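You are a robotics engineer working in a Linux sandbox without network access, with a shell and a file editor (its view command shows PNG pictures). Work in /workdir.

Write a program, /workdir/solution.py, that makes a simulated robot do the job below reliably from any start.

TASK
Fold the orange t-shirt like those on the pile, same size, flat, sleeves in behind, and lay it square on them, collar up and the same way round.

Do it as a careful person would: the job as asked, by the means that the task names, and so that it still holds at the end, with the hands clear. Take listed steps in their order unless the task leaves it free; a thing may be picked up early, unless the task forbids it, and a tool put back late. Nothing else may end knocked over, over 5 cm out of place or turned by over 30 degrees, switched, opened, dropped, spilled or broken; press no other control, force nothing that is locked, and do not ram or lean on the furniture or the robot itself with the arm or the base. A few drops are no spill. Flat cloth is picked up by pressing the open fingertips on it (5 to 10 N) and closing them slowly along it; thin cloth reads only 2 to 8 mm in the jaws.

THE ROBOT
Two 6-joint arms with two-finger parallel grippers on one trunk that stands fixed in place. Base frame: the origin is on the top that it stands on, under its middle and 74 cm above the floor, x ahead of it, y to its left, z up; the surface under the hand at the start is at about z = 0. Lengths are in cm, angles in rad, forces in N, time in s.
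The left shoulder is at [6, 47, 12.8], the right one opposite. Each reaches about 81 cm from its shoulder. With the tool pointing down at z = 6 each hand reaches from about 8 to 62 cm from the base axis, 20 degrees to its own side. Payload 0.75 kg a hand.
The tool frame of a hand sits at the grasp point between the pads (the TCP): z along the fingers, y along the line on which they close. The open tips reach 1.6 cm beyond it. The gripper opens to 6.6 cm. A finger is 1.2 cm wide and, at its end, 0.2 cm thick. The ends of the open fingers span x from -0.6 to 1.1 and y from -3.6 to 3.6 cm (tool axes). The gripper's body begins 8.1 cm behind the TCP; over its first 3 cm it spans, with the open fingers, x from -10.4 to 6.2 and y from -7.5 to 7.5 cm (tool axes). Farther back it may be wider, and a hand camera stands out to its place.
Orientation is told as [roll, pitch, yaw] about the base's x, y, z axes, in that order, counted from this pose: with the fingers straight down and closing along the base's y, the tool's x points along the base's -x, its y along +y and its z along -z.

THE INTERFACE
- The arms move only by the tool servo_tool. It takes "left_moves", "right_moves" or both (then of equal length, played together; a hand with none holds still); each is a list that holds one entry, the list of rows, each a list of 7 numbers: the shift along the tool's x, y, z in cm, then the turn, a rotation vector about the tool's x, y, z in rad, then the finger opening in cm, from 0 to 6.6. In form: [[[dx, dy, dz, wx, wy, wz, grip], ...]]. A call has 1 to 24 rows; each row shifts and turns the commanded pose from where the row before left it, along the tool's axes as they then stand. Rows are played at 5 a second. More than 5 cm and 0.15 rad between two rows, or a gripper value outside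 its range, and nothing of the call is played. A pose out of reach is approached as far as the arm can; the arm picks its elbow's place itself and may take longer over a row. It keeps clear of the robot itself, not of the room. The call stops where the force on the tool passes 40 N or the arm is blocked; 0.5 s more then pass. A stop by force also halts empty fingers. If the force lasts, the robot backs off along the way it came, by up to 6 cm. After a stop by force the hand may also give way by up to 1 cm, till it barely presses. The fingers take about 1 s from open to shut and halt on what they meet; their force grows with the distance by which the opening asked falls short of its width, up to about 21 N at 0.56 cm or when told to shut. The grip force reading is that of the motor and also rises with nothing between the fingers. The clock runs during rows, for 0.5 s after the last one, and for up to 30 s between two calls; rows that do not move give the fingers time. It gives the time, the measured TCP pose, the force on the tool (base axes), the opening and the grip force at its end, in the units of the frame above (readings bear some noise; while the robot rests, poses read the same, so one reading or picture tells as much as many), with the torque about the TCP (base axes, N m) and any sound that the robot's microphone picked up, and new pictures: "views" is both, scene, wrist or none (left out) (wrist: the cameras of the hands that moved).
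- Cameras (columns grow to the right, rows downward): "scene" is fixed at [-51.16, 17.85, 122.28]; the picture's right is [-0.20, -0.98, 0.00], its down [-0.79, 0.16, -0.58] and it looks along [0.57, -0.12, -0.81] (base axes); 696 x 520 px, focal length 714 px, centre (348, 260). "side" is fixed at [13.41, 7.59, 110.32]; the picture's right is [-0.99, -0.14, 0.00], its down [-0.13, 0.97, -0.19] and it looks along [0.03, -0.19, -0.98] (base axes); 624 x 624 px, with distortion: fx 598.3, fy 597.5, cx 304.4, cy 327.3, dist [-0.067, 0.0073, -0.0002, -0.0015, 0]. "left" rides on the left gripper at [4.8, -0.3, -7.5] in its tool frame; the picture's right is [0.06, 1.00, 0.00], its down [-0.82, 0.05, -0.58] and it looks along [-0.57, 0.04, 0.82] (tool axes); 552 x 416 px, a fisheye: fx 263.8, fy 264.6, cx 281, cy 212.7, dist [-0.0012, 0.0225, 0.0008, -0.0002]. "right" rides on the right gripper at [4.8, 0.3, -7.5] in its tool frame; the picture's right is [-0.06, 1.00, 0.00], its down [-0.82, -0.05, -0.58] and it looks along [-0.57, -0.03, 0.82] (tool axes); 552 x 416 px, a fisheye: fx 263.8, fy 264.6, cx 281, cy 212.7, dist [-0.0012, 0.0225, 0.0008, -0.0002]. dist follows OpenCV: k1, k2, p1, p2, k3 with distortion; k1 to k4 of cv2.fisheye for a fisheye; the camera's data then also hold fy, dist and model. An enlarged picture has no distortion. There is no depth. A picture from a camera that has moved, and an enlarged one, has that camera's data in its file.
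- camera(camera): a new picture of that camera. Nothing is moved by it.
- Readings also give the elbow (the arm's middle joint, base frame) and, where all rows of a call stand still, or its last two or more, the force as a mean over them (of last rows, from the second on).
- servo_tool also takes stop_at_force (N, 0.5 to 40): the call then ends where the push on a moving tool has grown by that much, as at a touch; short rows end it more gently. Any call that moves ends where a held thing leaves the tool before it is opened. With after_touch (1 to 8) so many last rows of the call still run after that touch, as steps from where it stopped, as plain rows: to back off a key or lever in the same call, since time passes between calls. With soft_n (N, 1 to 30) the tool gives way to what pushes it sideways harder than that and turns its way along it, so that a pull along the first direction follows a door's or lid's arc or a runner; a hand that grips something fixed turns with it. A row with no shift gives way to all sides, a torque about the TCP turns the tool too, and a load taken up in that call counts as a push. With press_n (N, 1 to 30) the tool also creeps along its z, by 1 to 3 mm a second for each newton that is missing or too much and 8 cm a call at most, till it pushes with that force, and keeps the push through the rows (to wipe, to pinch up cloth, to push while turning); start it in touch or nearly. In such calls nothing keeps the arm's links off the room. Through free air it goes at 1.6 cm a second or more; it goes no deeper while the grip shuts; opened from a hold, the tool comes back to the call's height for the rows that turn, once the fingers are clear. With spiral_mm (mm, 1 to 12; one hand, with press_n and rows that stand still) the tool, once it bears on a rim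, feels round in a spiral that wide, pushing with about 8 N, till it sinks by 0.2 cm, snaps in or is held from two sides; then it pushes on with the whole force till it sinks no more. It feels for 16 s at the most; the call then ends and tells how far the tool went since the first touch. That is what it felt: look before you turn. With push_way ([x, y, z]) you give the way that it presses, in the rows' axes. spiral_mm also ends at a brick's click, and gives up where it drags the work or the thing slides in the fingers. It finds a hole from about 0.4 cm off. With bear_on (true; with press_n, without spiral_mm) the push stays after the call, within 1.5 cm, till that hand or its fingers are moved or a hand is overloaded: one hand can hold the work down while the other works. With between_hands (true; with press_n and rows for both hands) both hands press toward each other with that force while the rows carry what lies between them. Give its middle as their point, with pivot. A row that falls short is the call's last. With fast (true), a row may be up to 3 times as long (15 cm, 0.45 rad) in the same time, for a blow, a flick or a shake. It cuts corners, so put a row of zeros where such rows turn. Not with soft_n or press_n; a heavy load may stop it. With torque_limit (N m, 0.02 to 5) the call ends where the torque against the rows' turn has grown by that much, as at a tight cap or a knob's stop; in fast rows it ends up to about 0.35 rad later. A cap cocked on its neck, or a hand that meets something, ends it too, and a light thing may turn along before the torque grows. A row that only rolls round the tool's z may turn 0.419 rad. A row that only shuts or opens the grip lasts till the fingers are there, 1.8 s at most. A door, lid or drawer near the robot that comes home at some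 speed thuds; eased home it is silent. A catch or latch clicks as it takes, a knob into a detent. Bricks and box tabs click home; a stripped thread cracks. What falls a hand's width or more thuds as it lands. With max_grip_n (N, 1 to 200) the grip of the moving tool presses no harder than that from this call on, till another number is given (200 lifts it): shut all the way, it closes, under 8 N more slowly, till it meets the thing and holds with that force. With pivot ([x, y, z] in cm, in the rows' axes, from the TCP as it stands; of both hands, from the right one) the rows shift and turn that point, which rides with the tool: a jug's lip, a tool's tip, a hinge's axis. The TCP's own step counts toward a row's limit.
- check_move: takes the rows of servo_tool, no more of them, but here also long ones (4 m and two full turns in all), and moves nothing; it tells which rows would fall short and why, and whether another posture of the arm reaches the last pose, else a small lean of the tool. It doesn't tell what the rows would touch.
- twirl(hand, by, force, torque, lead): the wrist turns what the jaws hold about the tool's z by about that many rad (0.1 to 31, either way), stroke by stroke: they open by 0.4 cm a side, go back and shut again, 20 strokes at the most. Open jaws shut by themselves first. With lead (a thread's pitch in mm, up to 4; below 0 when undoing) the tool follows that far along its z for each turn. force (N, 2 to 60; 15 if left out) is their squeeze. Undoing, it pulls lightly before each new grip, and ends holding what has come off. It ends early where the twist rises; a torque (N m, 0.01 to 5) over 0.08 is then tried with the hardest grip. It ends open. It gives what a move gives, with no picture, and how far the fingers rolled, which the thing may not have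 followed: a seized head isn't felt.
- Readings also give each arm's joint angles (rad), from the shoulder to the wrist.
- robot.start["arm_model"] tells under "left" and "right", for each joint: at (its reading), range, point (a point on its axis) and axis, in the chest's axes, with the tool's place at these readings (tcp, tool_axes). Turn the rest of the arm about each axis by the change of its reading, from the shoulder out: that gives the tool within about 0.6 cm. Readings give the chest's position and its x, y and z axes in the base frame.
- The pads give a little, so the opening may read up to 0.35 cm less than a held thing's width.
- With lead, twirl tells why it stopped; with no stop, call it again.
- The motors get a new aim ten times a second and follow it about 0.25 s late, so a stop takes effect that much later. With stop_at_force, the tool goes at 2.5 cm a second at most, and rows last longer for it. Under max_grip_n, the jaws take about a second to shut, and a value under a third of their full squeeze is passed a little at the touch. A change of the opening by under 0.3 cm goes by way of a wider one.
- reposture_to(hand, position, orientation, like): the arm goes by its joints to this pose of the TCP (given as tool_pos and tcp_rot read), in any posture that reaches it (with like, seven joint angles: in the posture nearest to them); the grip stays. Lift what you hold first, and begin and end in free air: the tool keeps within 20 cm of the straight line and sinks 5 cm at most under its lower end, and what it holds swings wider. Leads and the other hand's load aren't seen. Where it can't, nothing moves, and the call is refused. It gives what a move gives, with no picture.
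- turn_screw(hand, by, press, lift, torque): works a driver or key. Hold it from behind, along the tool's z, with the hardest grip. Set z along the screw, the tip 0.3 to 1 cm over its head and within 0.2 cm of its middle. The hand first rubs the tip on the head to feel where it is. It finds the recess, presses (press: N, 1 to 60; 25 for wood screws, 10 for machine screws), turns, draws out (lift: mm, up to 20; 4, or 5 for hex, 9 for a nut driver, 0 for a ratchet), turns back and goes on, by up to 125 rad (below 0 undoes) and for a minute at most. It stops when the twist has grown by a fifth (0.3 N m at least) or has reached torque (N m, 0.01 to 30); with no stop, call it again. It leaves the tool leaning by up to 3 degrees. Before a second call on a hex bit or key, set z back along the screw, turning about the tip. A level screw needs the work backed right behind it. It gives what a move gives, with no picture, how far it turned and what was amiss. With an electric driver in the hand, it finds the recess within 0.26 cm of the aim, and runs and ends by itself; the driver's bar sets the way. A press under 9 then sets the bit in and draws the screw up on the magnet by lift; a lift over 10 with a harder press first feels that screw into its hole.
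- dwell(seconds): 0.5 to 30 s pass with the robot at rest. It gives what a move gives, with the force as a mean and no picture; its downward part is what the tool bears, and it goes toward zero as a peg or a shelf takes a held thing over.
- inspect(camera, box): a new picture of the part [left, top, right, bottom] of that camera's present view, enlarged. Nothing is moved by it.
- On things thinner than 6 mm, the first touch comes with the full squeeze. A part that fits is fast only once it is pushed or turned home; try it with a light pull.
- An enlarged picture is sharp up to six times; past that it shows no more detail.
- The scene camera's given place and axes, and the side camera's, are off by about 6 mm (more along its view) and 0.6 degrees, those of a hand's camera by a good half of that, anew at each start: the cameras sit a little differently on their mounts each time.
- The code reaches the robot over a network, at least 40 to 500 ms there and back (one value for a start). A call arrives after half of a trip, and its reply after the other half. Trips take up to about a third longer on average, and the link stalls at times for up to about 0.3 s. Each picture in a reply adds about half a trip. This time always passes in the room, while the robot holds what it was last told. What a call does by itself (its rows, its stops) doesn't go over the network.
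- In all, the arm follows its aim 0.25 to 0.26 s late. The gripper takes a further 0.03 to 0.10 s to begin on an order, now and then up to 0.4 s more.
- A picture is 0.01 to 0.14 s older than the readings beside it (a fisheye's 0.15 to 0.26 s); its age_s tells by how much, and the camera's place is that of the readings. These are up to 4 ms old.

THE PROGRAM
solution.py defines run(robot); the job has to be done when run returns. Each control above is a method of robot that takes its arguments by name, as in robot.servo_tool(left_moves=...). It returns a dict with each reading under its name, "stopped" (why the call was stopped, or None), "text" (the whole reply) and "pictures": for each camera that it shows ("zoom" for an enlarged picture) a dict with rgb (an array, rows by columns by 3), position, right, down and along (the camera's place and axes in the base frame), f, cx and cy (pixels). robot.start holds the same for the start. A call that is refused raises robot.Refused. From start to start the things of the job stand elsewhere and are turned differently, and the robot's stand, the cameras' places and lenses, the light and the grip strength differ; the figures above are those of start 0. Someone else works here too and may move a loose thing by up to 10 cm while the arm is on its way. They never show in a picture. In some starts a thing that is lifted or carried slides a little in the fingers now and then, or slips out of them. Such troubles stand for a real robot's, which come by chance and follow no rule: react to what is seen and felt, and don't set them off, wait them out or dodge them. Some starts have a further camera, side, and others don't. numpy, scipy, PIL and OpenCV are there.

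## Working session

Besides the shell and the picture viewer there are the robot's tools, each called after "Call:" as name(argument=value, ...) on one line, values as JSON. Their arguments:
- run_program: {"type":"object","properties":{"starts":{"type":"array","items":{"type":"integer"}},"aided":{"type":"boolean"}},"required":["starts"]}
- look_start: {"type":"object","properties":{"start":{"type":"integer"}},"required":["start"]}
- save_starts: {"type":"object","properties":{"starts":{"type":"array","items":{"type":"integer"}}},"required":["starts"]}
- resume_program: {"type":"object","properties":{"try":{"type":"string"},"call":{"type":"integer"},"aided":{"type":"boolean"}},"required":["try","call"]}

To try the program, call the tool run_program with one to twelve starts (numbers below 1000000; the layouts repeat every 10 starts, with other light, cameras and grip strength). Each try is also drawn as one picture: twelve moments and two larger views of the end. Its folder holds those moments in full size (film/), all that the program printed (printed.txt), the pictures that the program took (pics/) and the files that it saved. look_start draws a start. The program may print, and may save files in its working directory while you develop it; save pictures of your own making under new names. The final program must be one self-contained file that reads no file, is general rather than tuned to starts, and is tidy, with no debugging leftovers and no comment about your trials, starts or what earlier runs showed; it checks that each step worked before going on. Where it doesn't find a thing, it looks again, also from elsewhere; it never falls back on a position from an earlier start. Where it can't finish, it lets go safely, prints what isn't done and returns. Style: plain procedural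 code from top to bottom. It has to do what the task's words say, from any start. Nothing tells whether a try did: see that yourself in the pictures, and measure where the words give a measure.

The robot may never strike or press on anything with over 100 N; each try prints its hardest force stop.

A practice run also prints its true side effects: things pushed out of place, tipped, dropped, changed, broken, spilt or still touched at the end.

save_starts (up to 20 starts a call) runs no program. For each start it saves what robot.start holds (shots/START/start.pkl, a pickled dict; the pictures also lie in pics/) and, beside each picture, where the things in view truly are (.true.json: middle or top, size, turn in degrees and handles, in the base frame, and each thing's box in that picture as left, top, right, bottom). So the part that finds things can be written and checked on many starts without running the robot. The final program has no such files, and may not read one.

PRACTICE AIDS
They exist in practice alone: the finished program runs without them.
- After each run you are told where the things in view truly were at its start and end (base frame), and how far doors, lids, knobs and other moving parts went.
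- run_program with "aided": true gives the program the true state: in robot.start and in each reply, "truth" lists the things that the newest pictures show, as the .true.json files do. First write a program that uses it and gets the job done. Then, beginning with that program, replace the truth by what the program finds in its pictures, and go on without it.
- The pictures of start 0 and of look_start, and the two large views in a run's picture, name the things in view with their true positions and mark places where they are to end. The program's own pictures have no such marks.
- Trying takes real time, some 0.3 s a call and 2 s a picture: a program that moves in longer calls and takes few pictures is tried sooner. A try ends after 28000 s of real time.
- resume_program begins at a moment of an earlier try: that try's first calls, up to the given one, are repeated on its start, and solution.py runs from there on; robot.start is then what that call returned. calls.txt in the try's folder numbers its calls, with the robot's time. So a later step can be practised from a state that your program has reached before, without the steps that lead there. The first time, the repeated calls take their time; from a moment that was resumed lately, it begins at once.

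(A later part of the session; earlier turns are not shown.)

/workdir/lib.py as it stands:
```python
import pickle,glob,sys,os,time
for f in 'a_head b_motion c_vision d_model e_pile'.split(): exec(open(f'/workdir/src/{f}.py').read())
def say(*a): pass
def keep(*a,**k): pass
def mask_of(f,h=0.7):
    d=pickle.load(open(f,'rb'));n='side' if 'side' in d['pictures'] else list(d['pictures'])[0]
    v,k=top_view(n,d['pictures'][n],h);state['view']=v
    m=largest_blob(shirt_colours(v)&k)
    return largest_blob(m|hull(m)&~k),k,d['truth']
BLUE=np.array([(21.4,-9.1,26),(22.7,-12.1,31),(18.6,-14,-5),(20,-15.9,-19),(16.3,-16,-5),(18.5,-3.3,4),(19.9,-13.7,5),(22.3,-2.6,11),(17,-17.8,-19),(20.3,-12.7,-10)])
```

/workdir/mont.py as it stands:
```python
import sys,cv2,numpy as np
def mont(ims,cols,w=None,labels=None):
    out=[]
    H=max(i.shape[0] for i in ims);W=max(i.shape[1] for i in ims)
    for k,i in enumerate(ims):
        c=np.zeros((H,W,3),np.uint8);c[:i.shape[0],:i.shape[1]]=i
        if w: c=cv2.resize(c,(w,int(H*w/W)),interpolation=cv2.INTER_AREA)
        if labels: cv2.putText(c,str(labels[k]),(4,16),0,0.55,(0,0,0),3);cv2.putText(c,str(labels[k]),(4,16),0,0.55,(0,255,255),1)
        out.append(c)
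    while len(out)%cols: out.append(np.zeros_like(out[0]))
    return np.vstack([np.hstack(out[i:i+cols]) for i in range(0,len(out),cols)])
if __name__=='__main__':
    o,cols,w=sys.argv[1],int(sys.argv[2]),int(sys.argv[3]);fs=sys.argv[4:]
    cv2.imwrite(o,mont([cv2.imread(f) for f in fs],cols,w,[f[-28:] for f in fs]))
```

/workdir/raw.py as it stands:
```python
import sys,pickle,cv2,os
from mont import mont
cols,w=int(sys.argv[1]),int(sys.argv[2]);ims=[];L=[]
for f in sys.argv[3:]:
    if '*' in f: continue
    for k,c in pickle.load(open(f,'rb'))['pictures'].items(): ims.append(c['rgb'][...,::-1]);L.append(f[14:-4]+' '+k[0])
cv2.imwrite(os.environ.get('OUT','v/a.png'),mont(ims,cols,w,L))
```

View /workdir/v/a.png

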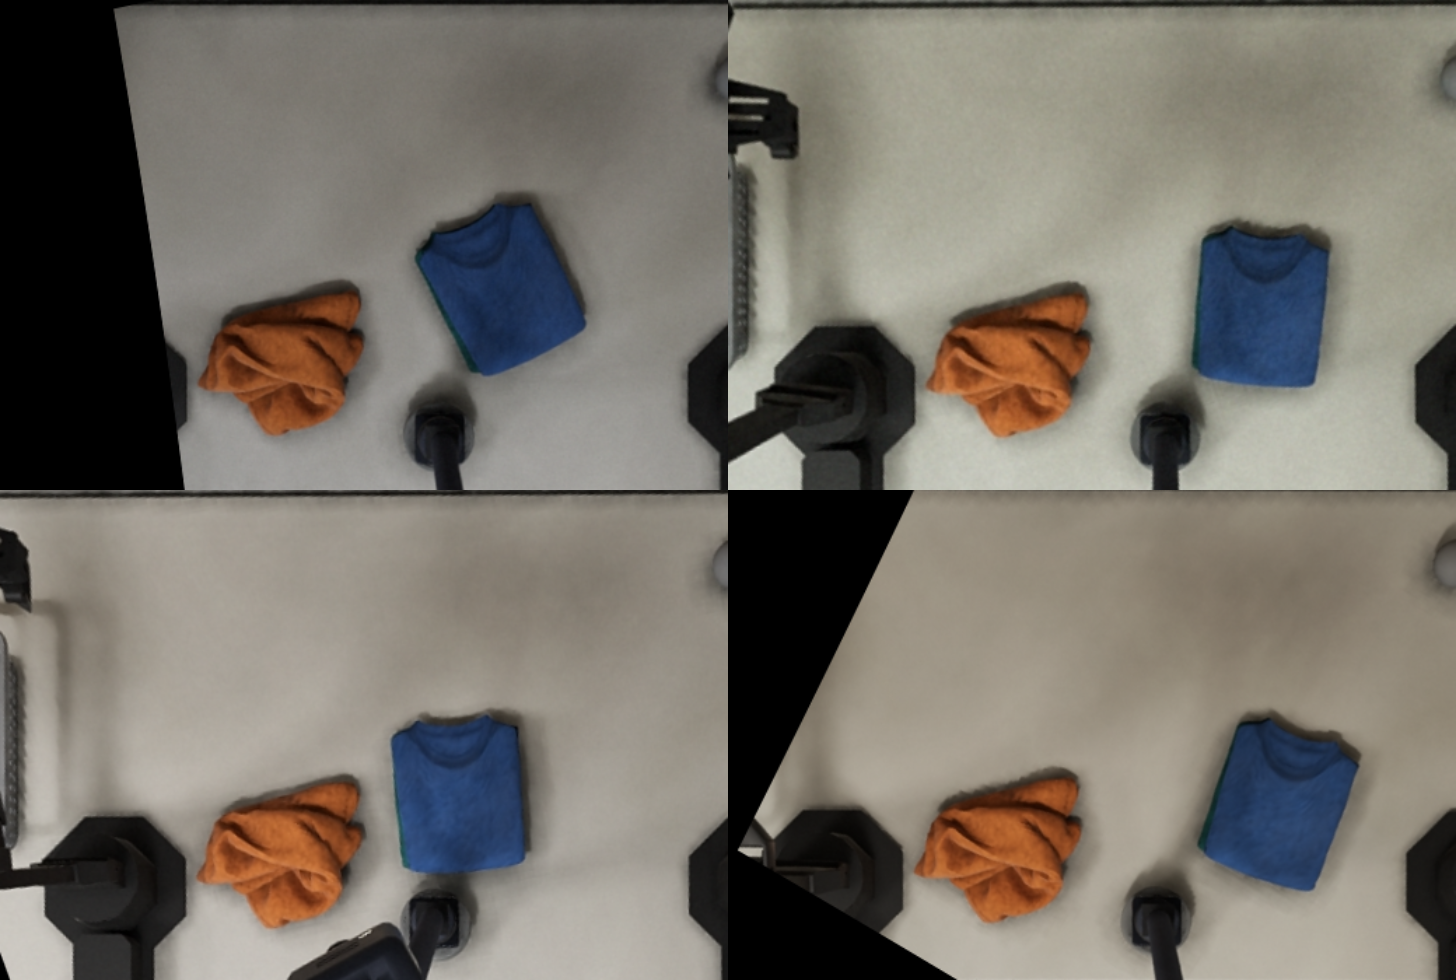

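View /workdir/v/b.png

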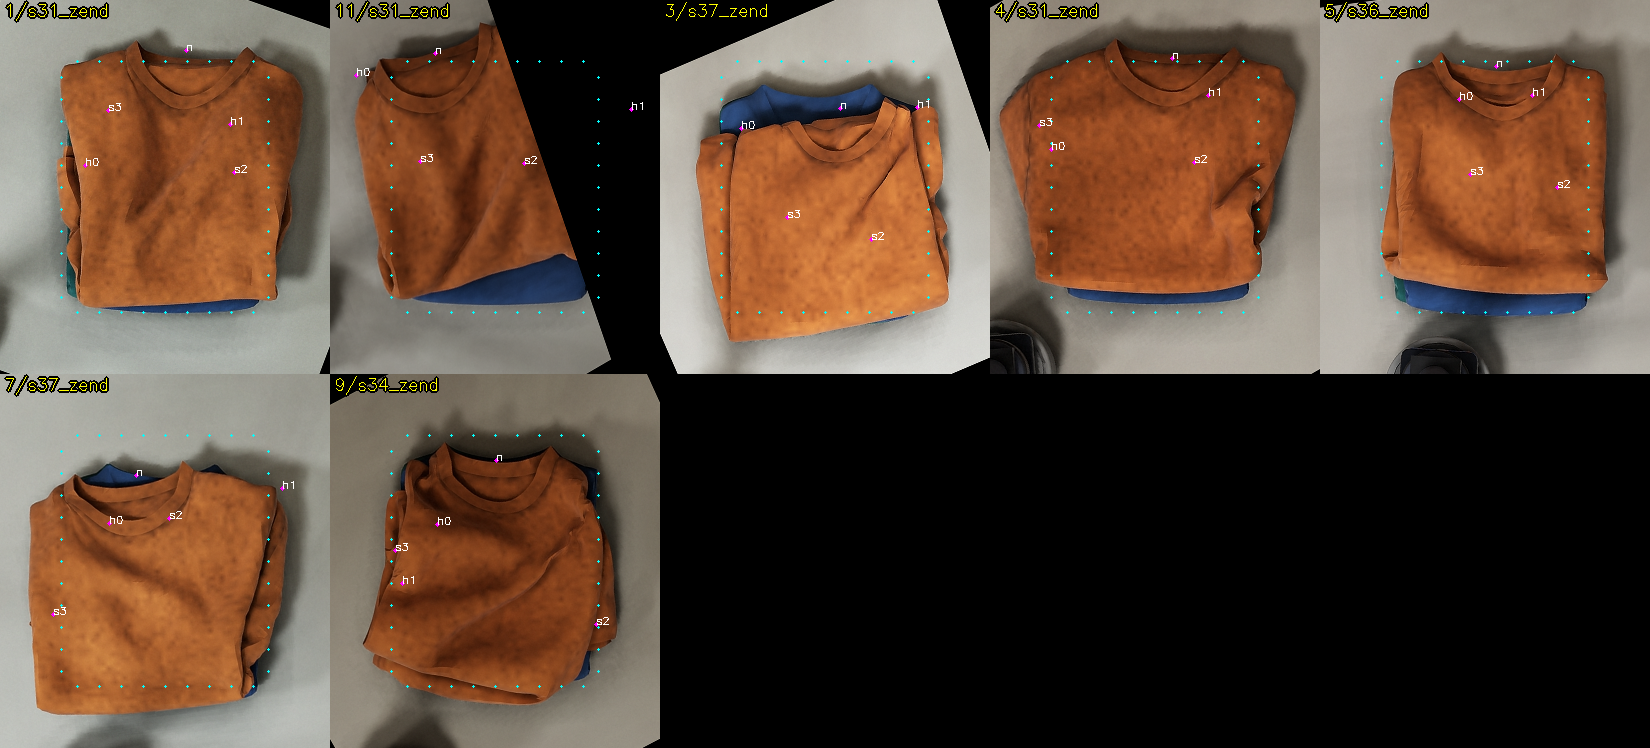

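```bash
cd /workdir && BOX="(-25,25,-16,14)" python3 sv.py 10 6 runs/013_start*/s*_zstrip.pkl; for n in 0 1 2 3 5 6 7 8 9 22; do echo "== $n"; grep -E "^(pinched|profile)" runs/013_start$n/log.txt | head -7 | cut -c1-170; done
```

```text
== 0
pinched at [5.8, 18.9] [-20.3, 14.0] line 9.2
profile [9.7, 9.7, 9.2, 8.9, 8.6, 8.2, 8.0, 7.9, 7.6, 7.5, 7.3] [-15.2, -15.3, -15.3, -15.3, -15.2, -15.2, -15.2, -15.7, -19.2, -19.4, -19.0]
pinched at [7.4, -18.8] line -10.2
profile [8.0, 8.1, 7.7, 7.5, 7.2, 6.7, 6.4, 6.1, 5.7, 5.4, 5.1] [-14.9, -14.5, -12.5, -10.5, -10.1, -9.9, -9.8, -10.0, -10.2, -10.6, -10.9]
pinched at [-14.4, -13.5] line -9.7
profile [8.0, 8.1, 7.7, 7.5, 7.2, 6.7, 6.4, 6.1, 5.7, 5.4, 5.1] [-15.7, -15.1, -13.8, -11.8, -10.5, -10.2, -10.1, -10.2, -10.3, -10.6, -11.0]
pinched at [-13.9, -14.0] line -9.7
== 1
pinched at [5.7, 17.8] [-18.8, 13.2] line 9.2
profile [7.8, 8.4, 8.7, 8.8, 8.8, 8.6, 8.3, 7.9, 7.8, 7.9, 7.7] [-15.3, -15.1, -15.1, -15.0, -15.0, -15.0, -15.3, -17.0, -19.1, -19.2, -18.6]
pinched at [8.5, -18.6] line -10.2
profile [5.9, 6.7, 7.4, 7.7, 7.7, 7.6, 7.2, 6.8, 6.7, 6.7, 6.6] [-13.0, -16.6, -15.4, -13.2, -11.1, -9.0, -7.6, -7.9, -8.4, -8.7, -9.0]
pinched at [-14.5, -15.6] line -10.2
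profile [5.3, 6.5, 7.1, 7.4, 7.5, 7.4, 7.2, 6.8, 6.7, 6.6, 6.6] [-9.0, -9.3, -9.5, -9.7, -9.7, -9.0, -8.1, -8.2, -8.6, -9.0, -9.1]
profile [5.3, 6.5, 7.1, 7.4, 7.5, 7.4, 7.2, 6.8, 6.7, 6.6, 6.6] [-9.0, -9.3, -9.5, -9.7, -9.7, -9.0, -8.1, -8.2, -8.6, -9.0, -9.1]
== 2
pinched at [5.7, 17.8] [-19.1, 13.9] line 9.2
profile [9.1, 9.1, 8.9, 8.8, 8.7, 8.6, 8.4, 8.0, 7.8, 7.7, 7.6] [-15.2, -15.2, -15.3, -15.3, -15.4, -15.5, -15.4, -15.8, -19.7, -19.1, -18.5]
pinched at [10.3, -19.3] line -10.2
profile [6.6, 6.9, 7.2, 7.4, 7.6, 7.7, 7.4, 7.1, 6.9, 6.8, 6.7] [-11.2, -15.6, -14.6, -13.4, -12.2, -10.8, -9.2, -8.0, -8.9, -9.5, -10.2]
pinched at [-14.4, -14.7] line -10.2
profile [5.9, 6.4, 6.8, 7.1, 7.5, 7.5, 7.4, 7.1, 6.9, 6.9, 6.7] [-10.8, -11.0, -11.0, -10.7, -10.3, -10.2, -9.8, -8.4, -8.9, -9.6, -10.2]
profile [5.9, 6.4, 6.8, 7.1, 7.5, 7.5, 7.4, 7.1, 6.9, 6.9, 6.7] [-10.8, -11.0, -11.0, -10.7, -10.3, -10.2, -9.8, -8.4, -8.9, -9.6, -10.2]
== 3
pinched at [5.6, 21.0] [-20.1, 14.4] line 9.1
profile [8.7, 8.7, 8.4, 8.0, 7.9, 7.7, 7.7, 7.5, 7.2, 7.1, 7.1] [-15.4, -15.4, -15.4, -15.5, -15.5, -15.5, -15.5, -16.0, -19.0, -19.8, -19.6]
pinched at [7.1, -17.9] line -10.1
profile [7.0, 7.3, 7.4, 7.3, 7.3, 7.2, 7.2, 7.0, 6.6, 6.5, 6.4] [-16.7, -17.0, -16.0, -14.8, -13.5, -11.6, -9.9, -9.3, -9.6, -9.8, -10.0]
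pinched at [-14.3, -16.1] line -9.9
profile [5.9, 6.4, 6.7, 6.9, 7.1, 7.2, 7.1, 6.9, 6.6, 6.5, 6.4] [-9.7, -9.6, -9.9, -10.3, -10.9, -10.6, -9.4, -9.7, -9.8, -10.0, -10.1]
profile [5.9, 6.4, 6.7, 6.9, 7.1, 7.2, 7.1, 6.9, 6.6, 6.5, 6.4] [-9.7, -9.6, -9.9, -10.3, -10.9, -10.6, -9.4, -9.7, -9.8, -10.0, -10.1]
== 5
pinched at [5.9, 17.8] [-19.2, 14.7] line 9.1
profile [5.7, 5.9, 6.7, 7.6, 7.8, 8.0, 8.1, 7.8, 7.7, 7.6, 7.7] [-15.9, -15.8, -15.7, -15.5, -15.3, -15.2, -15.1, -18.8, -20.2, -22.4, -21.2]
pinched at [10.4, -21.1] line -10.1
profile [4.8, 5.6, 6.6, 7.3, 7.4, 7.5, 7.4, 7.0, 6.7, 6.6, 6.6] [-15.0, -17.0, -15.8, -14.3, -12.9, -10.8, -9.2, -9.1, -9.6, -10.1, -10.4]
pinched at [-14.3, -16.3] line -10.1
profile [4.3, 5.4, 6.4, 7.1, 7.4, 7.4, 7.4, 7.0, 6.7, 6.6, 6.6] [-8.9, -9.3, -9.6, -9.8, -10.1, -9.8, -9.0, -9.3, -9.8, -10.3, -10.5]
profile [4.3, 5.4, 6.4, 7.1, 7.4, 7.4, 7.4, 7.0, 6.7, 6.6, 6.6] [-8.9, -9.3, -9.6, -9.8, -10.1, -9.8, -9.0, -9.3, -9.8, -10.3, -10.5]
== 6
pinched at [6.0, 17.5] [-19.9, 14.9] line 9.0
profile [9.6, 9.6, 9.4, 9.1, 8.8, 8.6, 8.3, 7.8, 7.4, 7.1, 6.9] [-15.0, -15.1, -15.0, -15.0, -15.0, -15.0, -15.3, -15.5, -17.3, -18.4, -19.7]
pinched at [7.6, -17.0] line -10.0
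profile [8.2, 8.3, 8.2, 7.9, 7.6, 7.4, 7.2, 6.7, 6.2, 5.8, 5.5] [-16.2, -16.1, -14.6, -13.4, -11.6, -10.5, -10.0, -9.1, -9.5, -10.8, -10.6]
pinched at [-14.2, -15.0] line -9.3
profile [7.4, 7.5, 7.6, 7.6, 7.4, 7.3, 7.1, 6.6, 6.2, 5.8, 5.5] [-8.7, -9.1, -9.1, -9.7, -10.6, -10.6, -9.6, -9.7, -9.8, -11.3, -10.4]
profile [7.4, 7.5, 7.6, 7.6, 7.4, 7.3, 7.1, 6.6, 6.2, 5.8, 5.5] [-8.7, -9.1, -9.1, -9.7, -10.6, -10.6, -9.6, -9.7, -9.8, -11.3, -10.4]
== 7
pinched at [6.0, 18.0] [-19.5, 15.7] line 9.1
profile [7.0, 7.8, 8.9, 8.9, 8.8, 8.5, 7.9, 7.7, 7.1, 7.3, 7.5] [-14.6, -14.9, -15.1, -15.1, -15.1, -15.1, -15.1, -19.3, -20.4, -21.5, -21.1]
pinched at [8.6, -19.7] line -10.1
profile [4.6, 6.3, 7.3, 7.6, 7.6, 7.3, 6.9, 6.6, 5.9, 5.9, 5.9] [-14.3, -16.1, -14.0, -12.3, -10.2, -9.9, -9.6, -9.4, -9.9, -10.4, -10.7]
pinched at [-14.4, -15.1] line -10.1
profile [4.6, 6.1, 7.3, 7.5, 7.6, 7.3, 6.9, 6.6, 5.9, 5.9, 5.9] [-9.8, -10.2, -10.4, -10.7, -10.7, -10.4, -10.1, -9.6, -10.1, -10.5, -10.8]
profile [4.6, 6.1, 7.3, 7.5, 7.6, 7.3, 6.9, 6.6, 5.9, 5.9, 5.9] [-9.8, -10.2, -10.4, -10.7, -10.7, -10.4, -10.1, -9.6, -10.1, -10.5, -10.8]
== 8
pinched at [6.0, 18.6] [-18.0, 12.9] line 9.1
profile [8.8, 8.8, 8.8, 8.7, 8.6, 8.4, 7.9, 7.8, 7.9, 8.2, 8.7] [-15.1, -15.3, -15.5, -15.4, -15.5, -15.6, -15.8, -18.4, -21.2, -20.9, -20.2]
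pinched at [10.1, -20.5] line -9.7
profile [8.1, 8.2, 8.3, 8.3, 8.3, 8.1, 7.9, 7.8, 8.0, 8.2, 8.6] [-14.3, -13.8, -12.1, -10.1, -8.1, -7.8, -8.1, -8.4, -8.7, -9.0, -9.2]
pinched at [-14.3, -13.0] line -9.5
profile [7.9, 8.1, 8.3, 8.3, 8.3, 8.1, 7.9, 7.9, 8.1, 8.2, 8.6] [-10.2, -10.0, -9.3, -9.2, -8.2, -8.4, -8.6, -8.7, -8.9, -9.2, -9.3]
profile [7.9, 8.1, 8.3, 8.3, 8.3, 8.1, 7.9, 7.9, 8.1, 8.2, 8.6] [-10.2, -10.0, -9.3, -9.2, -8.2, -8.4, -8.6, -8.7, -8.9, -9.2, -9.3]
== 9
pinched at [5.8, 17.7] [-19.4, 14.2] line 9.0
profile [7.7, 8.2, 8.5, 8.7, 8.7, 8.5, 8.2, 8.0, 7.9, 7.6, 7.6] [-15.5, -15.4, -15.4, -15.3, -15.3, -15.2, -15.2, -15.6, -18.7, -19.9, -19.7]
pinched at [7.3, -18.2] line -10.0
profile [5.5, 6.4, 7.1, 7.5, 7.8, 7.7, 7.5, 7.2, 6.8, 6.6, 6.4] [-14.9, -14.3, -13.5, -13.0, -12.1, -11.2, -10.3, -9.3, -9.5, -9.8, -10.1]
pinched at [-14.4, -13.3] line -10.0
profile [4.6, 5.7, 6.4, 6.9, 7.2, 7.1, 7.1, 7.0, 6.7, 6.6, 6.4] [-10.7, -10.4, -10.3, -10.2, -10.0, -10.4, -10.1, -9.4, -9.6, -9.8, -10.1]
profile [4.6, 5.7, 6.4, 6.9, 7.2, 7.1, 7.1, 7.0, 6.7, 6.6, 6.4] [-10.7, -10.4, -10.3, -10.2, -10.0, -10.4, -10.1, -9.4, -9.6, -9.8, -10.1]
== 22
pinched at [5.5, 16.9] [-19.2, 14.0] line 9.1
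profile [7.4, 8.3, 8.5, 8.5, 8.4, 8.1, 7.8, 7.3, 7.1, 7.1, 7.1] [-15.3, -15.2, -15.2, -15.2, -15.2, -15.2, -15.4, -16.1, -19.7, -19.9, -19.7]
pinched at [8.6, -19.5] line -10.1
profile [5.7, 7.2, 7.7, 8.1, 8.2, 8.1, 7.9, 7.5, 7.2, 7.1, 7.0] [-13.7, -17.0, -15.5, -13.7, -12.1, -10.6, -8.9, -8.1, -8.8, -9.4, -9.8]
pinched at [-14.5, -15.9] line -10.0
profile [5.0, 6.5, 7.2, 7.7, 7.9, 7.9, 7.7, 7.4, 7.2, 7.1, 7.0] [-8.9, -8.9, -9.2, -9.3, -9.9, -10.0, -8.9, -8.5, -9.1, -9.6, -9.8]
profile [5.0, 6.5, 7.2, 7.7, 7.9, 7.9, 7.7, 7.4, 7.2, 7.1, 7.0] [-8.9, -8.9, -9.2, -9.3, -9.9, -10.0, -8.9, -8.5, -9.1, -9.6, -9.8]
```

View /workdir/v/a.png

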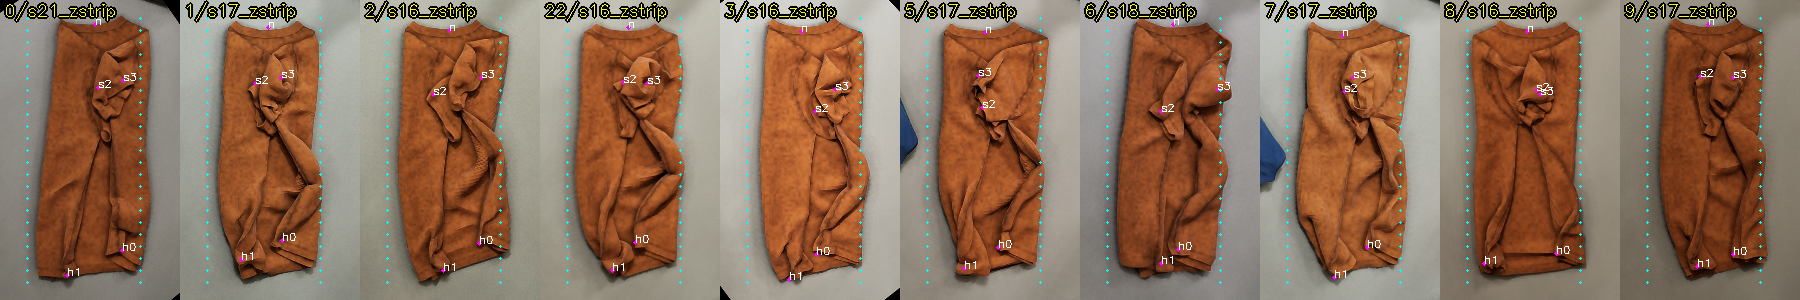

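```bash
cd /workdir && ls runs/013_start4; grep -v "^  \[" runs/013_start4/log.txt | tail -32 | cut -c1-200; python3 raw.py 4 440 runs/013_start4/s*_flat.pkl runs/013_start4/s*_side.pkl; tail -32 runs/011_start5/log.txt | cut -c1-200
```

```text
calls.txt
film
film.png
log.txt
pics
printed.txt
s00_pile.pkl
s01_more.pkl
s02_start.pkl
s03_hover.pkl
s04_dragged.pkl
s05_hover.pkl
s06_diag.pkl
s07_hover.pkl
s08_rect.pkl
s09_hover.pkl
s10_flat.pkl
s11_hover.pkl
s12_side.pkl
s13_hover.pkl
s14_side.pkl
s15_hover.pkl
s16_more.pkl
s17_hover.pkl
s18_side.pkl
solution.py
shift left [-0.2, 0.4] mismatch 1.2 of 117.3
pinched at [8.6, -18.9] line -10.2
#14 side [[54.2, 12.6, 0.2], [45.0, -6.0, 1.7], [24.7, 17.4, 1.7], [27.4, 23.4, 3.6]] [15.5, 22.7, 0.2] 3.7
profile [8.4, 8.4, 8.3, 8.1, 7.6, 7.3, 7.0, 6.4, 6.2, 5.8, 5.5] [-14.9, -14.2, -13.0, -11.7, -10.5, -9.9, -10.1, -10.5, -11.0, -11.7, -12.1]
#15 hover [[54.2, 12.6, 0.2], [45.0, -6.0, 1.7], [24.7, 17.4, 1.7], [27.4, 23.4, 3.6]] [15.5, 22.7, 0.2] 3.7
shift left [-0.6, 0.4] mismatch 1.3 of 116.9
#16 more [[54.7, 13.0, 0.2], [45.1, -5.9, 1.7], [24.7, 17.4, 1.8], [27.7, 23.7, 3.5]] [15.5, 22.7, 0.2] 3.7
#17 hover [[54.7, 13.0, 0.2], [45.1, -5.9, 1.7], [24.7, 17.4, 1.8], [27.7, 23.7, 3.5]] [15.5, 22.7, 0.2] 3.7
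shift left [-0.6, 0.4] mismatch 1.6 of 118.3
pinched at [-14.4, -14.0] line -9.4
#18 side [[30.1, 54.2, 23.9], [31.7, 61.1, 0.4], [25.4, 37.8, 1.8], [18.7, 40.7, 3.5]] [20.9, 28.5, 0.2] 25.8
profile [-6.5, -6.5, -6.5, -6.5, -6.5, -6.5, -6.5, -6.5, -6.5, -6.5, -6.5] [-42.4, -42.4, -42.4, -42.4, -42.4, -42.4, -42.4, -42.4, -42.4, -42.4, -42.4]
  TEXT ['stops so far: 1, the hardest at 40 N', 'stopped in row 14 (left hand): the force on the tool passed its limit at 40 N (the readings are from after the stop); the commanded pose is now the mea
Traceback (most recent call last):
  File "solution.py", line 930, in run
    put_on_pile(*fold_in_half(*fold_sides(*lay_flat(shirt, place), second - place)))
                               ~~~~~~~~~~^^^^^^^^^^^^^^^^^^^^^^^^^^^^^^^^^^^^^^^^^
  File "solution.py", line 835, in fold_sides
    shirt = fold_in(shirt, frame, along, side, line)
  File "solution.py", line 822, in fold_in
    grasp(lambda shirt: edge_spot(shirt, frame, along, side, 0.9 if sleeve else 0.4), shirt)
    ~~~~~^^^^^^^^^^^^^^^^^^^^^^^^^^^^^^^^^^^^^^^^^^^^^^^^^^^^^^^^^^^^^^^^^^^^^^^^^^^^^^^^^^^
  File "solution.py", line 566, in grasp
    if hover(spots, shirt, height) or attempt > 0:
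       ~~~~~^^^^^^^^^^^^^^^^^^^^^^
  File "solution.py", line 534, in hover
    move(paths, views="wrist")
    ~~~~^^^^^^^^^^^^^^^^^^^^^^
  File "solution.py", line 216, in move
    raise Setback(reply["stopped"] or "a hand could not reach its place")
<run_path>.Setback: stopped in row 14 (left hand): the force on the tool passed its limit at 40 N (the readings are from after the stop); the commanded pose is now the measured one

  [1943s 217.4] l [27.0, 54.0, 26.0, 18.4, 0.0, 0.0, 4.0] err [0.3, 0.1, -0.6] F [3.3, 0.3, 1.7] gap 4.0
  [1943s 217.4] r [30.0, -38.0, 26.0, 20.6, -0.0, 0.0, 4.0] err [0.0, 0.4, -0.4] F [5.0, 2.2, 3.3] gap 4.0
#29 half [[54.0, 14.7, 0.8], [53.1, 9.0, 1.3], [44.2, 7.9, 1.4], [44.4, 19.3, 0.5]] [56.5, 12.3, 0.5] 0.3 4.6
half [47.1, 13.6, -16.1] 22.1 19.9 fill 86.2
#30 zhalf [[54.0, 14.7, 0.8], [53.1, 9.0, 1.3], [44.2, 7.9, 1.4], [44.4, 19.3, 0.5]] [56.5, 12.3, 0.5] 0.3 4.6
variant axis sweep 1
#31 pile [[54.0, 14.7, 0.8], [53.1, 9.0, 1.3], [44.2, 7.9, 1.4], [44.4, 19.3, 0.5]] [56.5, 12.3, 0.5] 0.3 4.6
#32 more [[54.0, 14.7, 0.8], [53.1, 9.0, 1.3], [44.2, 7.9, 1.4], [44.4, 19.3, 0.5]] [56.5, 12.3, 0.5] 0.3 4.6
pile [18.1, -4.1, 3.6] 21.8 18.2
  [1959s 223.3] l [41.2, 24.1, 5.5, -106.1, -7.5, -25.9, 6.6] err [0.3, 0.3, -0.3] F [1.1, -0.5, 3.2] gap 6.5
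  [1959s 223.3] r [36.3, 8.6, 5.5, 73.9, 7.5, 25.9, 6.6] err [0.4, -0.2, -0.6] F [1.0, 1.9, 3.3] gap 6.4
#33 hover [[54.0, 14.7, 0.8], [53.1, 9.0, 1.3], [44.2, 7.9, 1.4], [44.4, 19.3, 0.5]] [56.5, 12.3, 0.5] 0.3 4.6
shift left [0.4, 0.0] mismatch 2.1 of 120.5
shift right [-0.0, -0.4] mismatch 2.7 of 110.8
  [1970s 224.9] l [40.7, 24.0, 0.0, -106.1, -7.5, -25.9, 5.0] err [0.7, 0.0, 0.5] F [0.5, 1.5, 12.9] gap 4.9
  [1970s 224.9] r [35.9, 7.6, -0.3, 73.9, 7.5, 25.9, 5.0] err [0.6, 0.3, 1.0] F [-0.2, 0.9, 11.3] gap 5.0
  [2059s 231.5] l [40.7, 24.0, -0.1, -106.1, -7.5, -25.9, 0.0] err [1.0, -0.1, 0.7] F [0.0, -0.5, 12.8] gap 0.4
  [2059s 231.5] r [35.9, 7.6, -0.2, 73.9, 7.5, 25.9, 0.0] err [1.2, -0.1, 0.8] F [-1.8, -3.3, 10.1] gap 0.8
held at [-8.3, 8.3] [-8.0, -8.2] -11.0 11.0
  [2086s 234.2] l [51.0, 21.2, 27.4, -106.1, -7.5, -25.9, 0.0] err [-0.1, -0.3, -2.0] F [-1.8, 1.0, -4.1] gap 0.4
  [2086s 234.2] r [46.3, 4.9, 27.4, 73.9, 7.5, 25.9, 0.0] err [0.1, 0.1, -3.2] F [-0.3, 0.4, -4.4] gap 0.7
#34 hang [[52.2, 16.2, 10.4], [48.9, 12.5, 8.6], [47.6, 8.6, 17.4], [48.4, 17.8, 18.0]] [54.7, 14.7, 8.9] 0.1 29.2
  [2139s 239.2] l [9.8, 3.7, 5.4, -86.4, -20.3, -28.3, 0.0] err [1.1, 0.1, -0.4] F [2.2, 2.0, 10.1] gap 0.3
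  [2139s 239.2] r [10.7, -13.1, 5.4, 93.6, -23.6, 25.6, 0.0] err [0.8, -0.2, -0.3] F [2.5, -0.1, 5.8] gap 0.7
  [2168s 241.9] l [11.6, 6.3, 12.0, -86.4, -20.3, -28.3, 3.5] err [-0.2, 0.6, -2.0] F [-0.7, 0.7, -4.4] gap 3.5
  [2168s 241.9] r [12.8, -15.4, 12.0, 93.6, -23.6, 25.6, 3.5] err [-0.0, -0.4, -1.4] F [-0.9, 0.2, -4.6] gap 3.4
  [2172s 245.5] l [27.0, 54.0, 26.0, 18.4, 0.0, 0.0, 3.5] err [-0.3, -0.1, -1.0] F [-4.6, -1.7, -4.7] gap 3.5
  [2172s 245.5] r [30.0, -38.0, 26.0, 20.6, 0.0, 0.0, 3.5] err [-0.2, -0.1, -0.7] F [-5.3, -1.7, -4.6] gap 3.4
#35 end [[26.3, -0.4, 5.1], [27.1, -7.0, 5.5], [18.9, -9.9, 5.6], [19.5, -1.9, 4.6]] [29.5, -3.6, 4.3] 0.3 8.6
#36 zend [[26.3, -0.4, 5.1], [27.1, -7.0, 5.5], [18.9, -9.9, 5.6], [19.5, -1.9, 4.6]] [29.5, -3.6, 4.3] 0.3 8.6
#37 zscene [[26.3, -0.4, 5.1], [27.1, -7.0, 5.5], [18.9, -9.9, 5.6], [19.5, -1.9, 4.6]] [29.5, -3.6, 4.3] 0.3 8.6
end [1.7, -0.1] -0.6 21.6 20.3 fill 90.4
```

View /workdir/v/a.png

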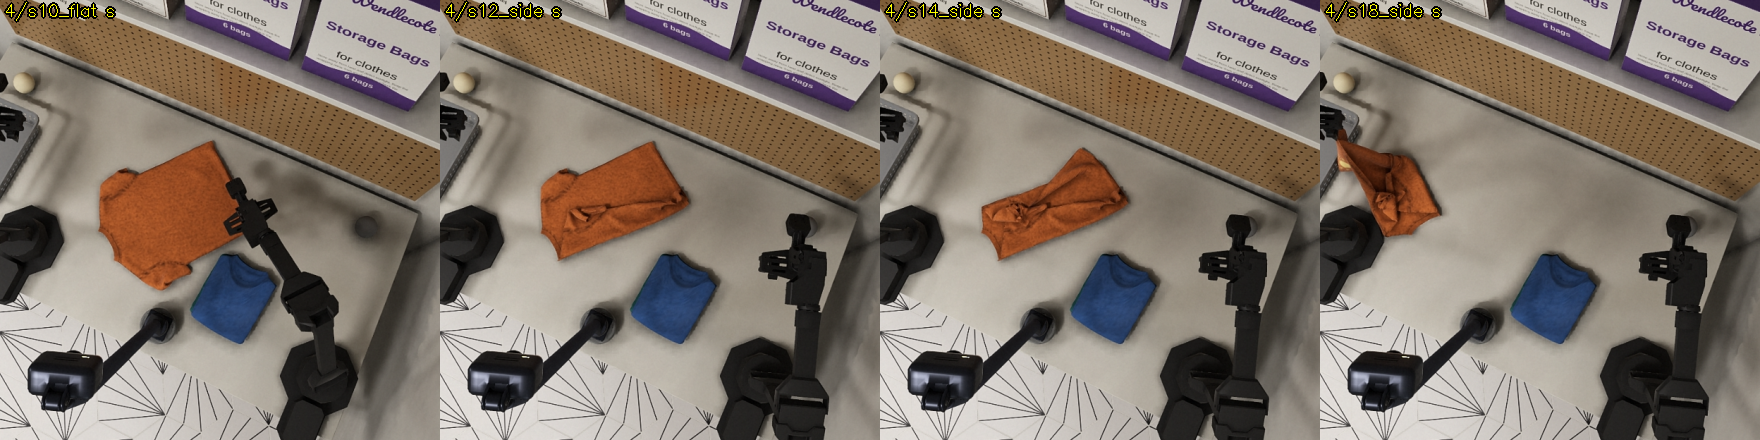

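```bash
cd /workdir && ls runs/013_start4/film runs/013_start4/pics | tail -40 | tr '\n' ' '; python3 mont.py v/a.png 3 600 $(ls runs/013_start4/film/*.png | tail -3); grep -A12 "^#17 hover" runs/013_start4/log.txt | cut -c1-160
```

```text
003_scene.json 003_scene.png 004_side.json 004_side.png 005_left.json 005_left.png 013_side.json 013_side.png 014_right.json 014_right.png 025_side.json 025_side.png 028_right.json 028_right.png 039_side.json 039_side.png 040_left.json 040_left.png 040_right.json 040_right.png 054_side.json 054_side.png 055_left.json 055_left.png 063_side.json 063_side.png 064_left.json 064_left.png 073_side.json 073_side.png 074_left.json 074_left.png 080_side.json 080_side.png 081_left.json 081_left.png 089_side.json 089_side.png 090_left.json 090_left.png #17 hover [[54.7, 13.0, 0.2], [45.1, -5.9, 1.7], [24.7, 17.4, 1.8], [27.7, 23.7, 3.5]] [15.5, 22.7, 0.2] 3.7
shift left [-0.6, 0.4] mismatch 1.6 of 118.3
  [1421s 146.8] l [51.4, 14.4, -0.2, -36.4, 17.3, -12.7, 4.7] err [0.5, 0.3, 0.6] F [-5.4, 4.2, 15.6] gap 4.7
  [1439s 148.8] l [51.4, 14.4, -0.6, -36.4, 17.3, -12.7, 0.0] err [0.4, -0.7, 1.0] F [-3.9, 0.9, 11.6] gap 0.2
pinched at [-14.4, -14.0] line -9.4
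  [1465s 151.4] l [46.4, 6.3, 2.0, -36.4, 38.1, 15.4, 0.0] err [0.0, -0.3, -0.1] F [0.0, -0.9, 3.7] gap 0.2
  [1486s 153.8] l [43.1, 4.9, 12.0, -36.4, 38.1, 15.4, 3.5] err [0.0, 0.6, -2.2] F [0.7, -1.5, -3.7] gap 3.5
  [1512s 156.9] l [27.0, 54.0, 26.0, 18.4, 0.0, 0.0, 3.5] err [-0.1, 0.1, -0.4] F [-4.7, -0.9, -4.0] gap 3.5
#18 side [[30.1, 54.2, 23.9], [31.7, 61.1, 0.4], [25.4, 37.8, 1.8], [18.7, 40.7, 3.5]] [20.9, 28.5, 0.2] 25.8
profile [-6.5, -6.5, -6.5, -6.5, -6.5, -6.5, -6.5, -6.5, -6.5, -6.5, -6.5] [-42.4, -42.4, -42.4, -42.4, -42.4, -42.4, -42.4, -42.4, -42.4, -42.4, -42.4]
  TEXT ['stops so far: 1, the hardest at 40 N', 'stopped in row 14 (left hand): the force on the tool passed its limit at 40 N (the readings are from after the 
  [1543s 160.6] l [64.2, 38.1, 10.5, -31.1, 65.5, -48.2, 6.3] err [-2.7, 1.2, 0.6] F [-5.7, -0.1, 1.1] gap 5.9
Traceback (most recent call last):
```

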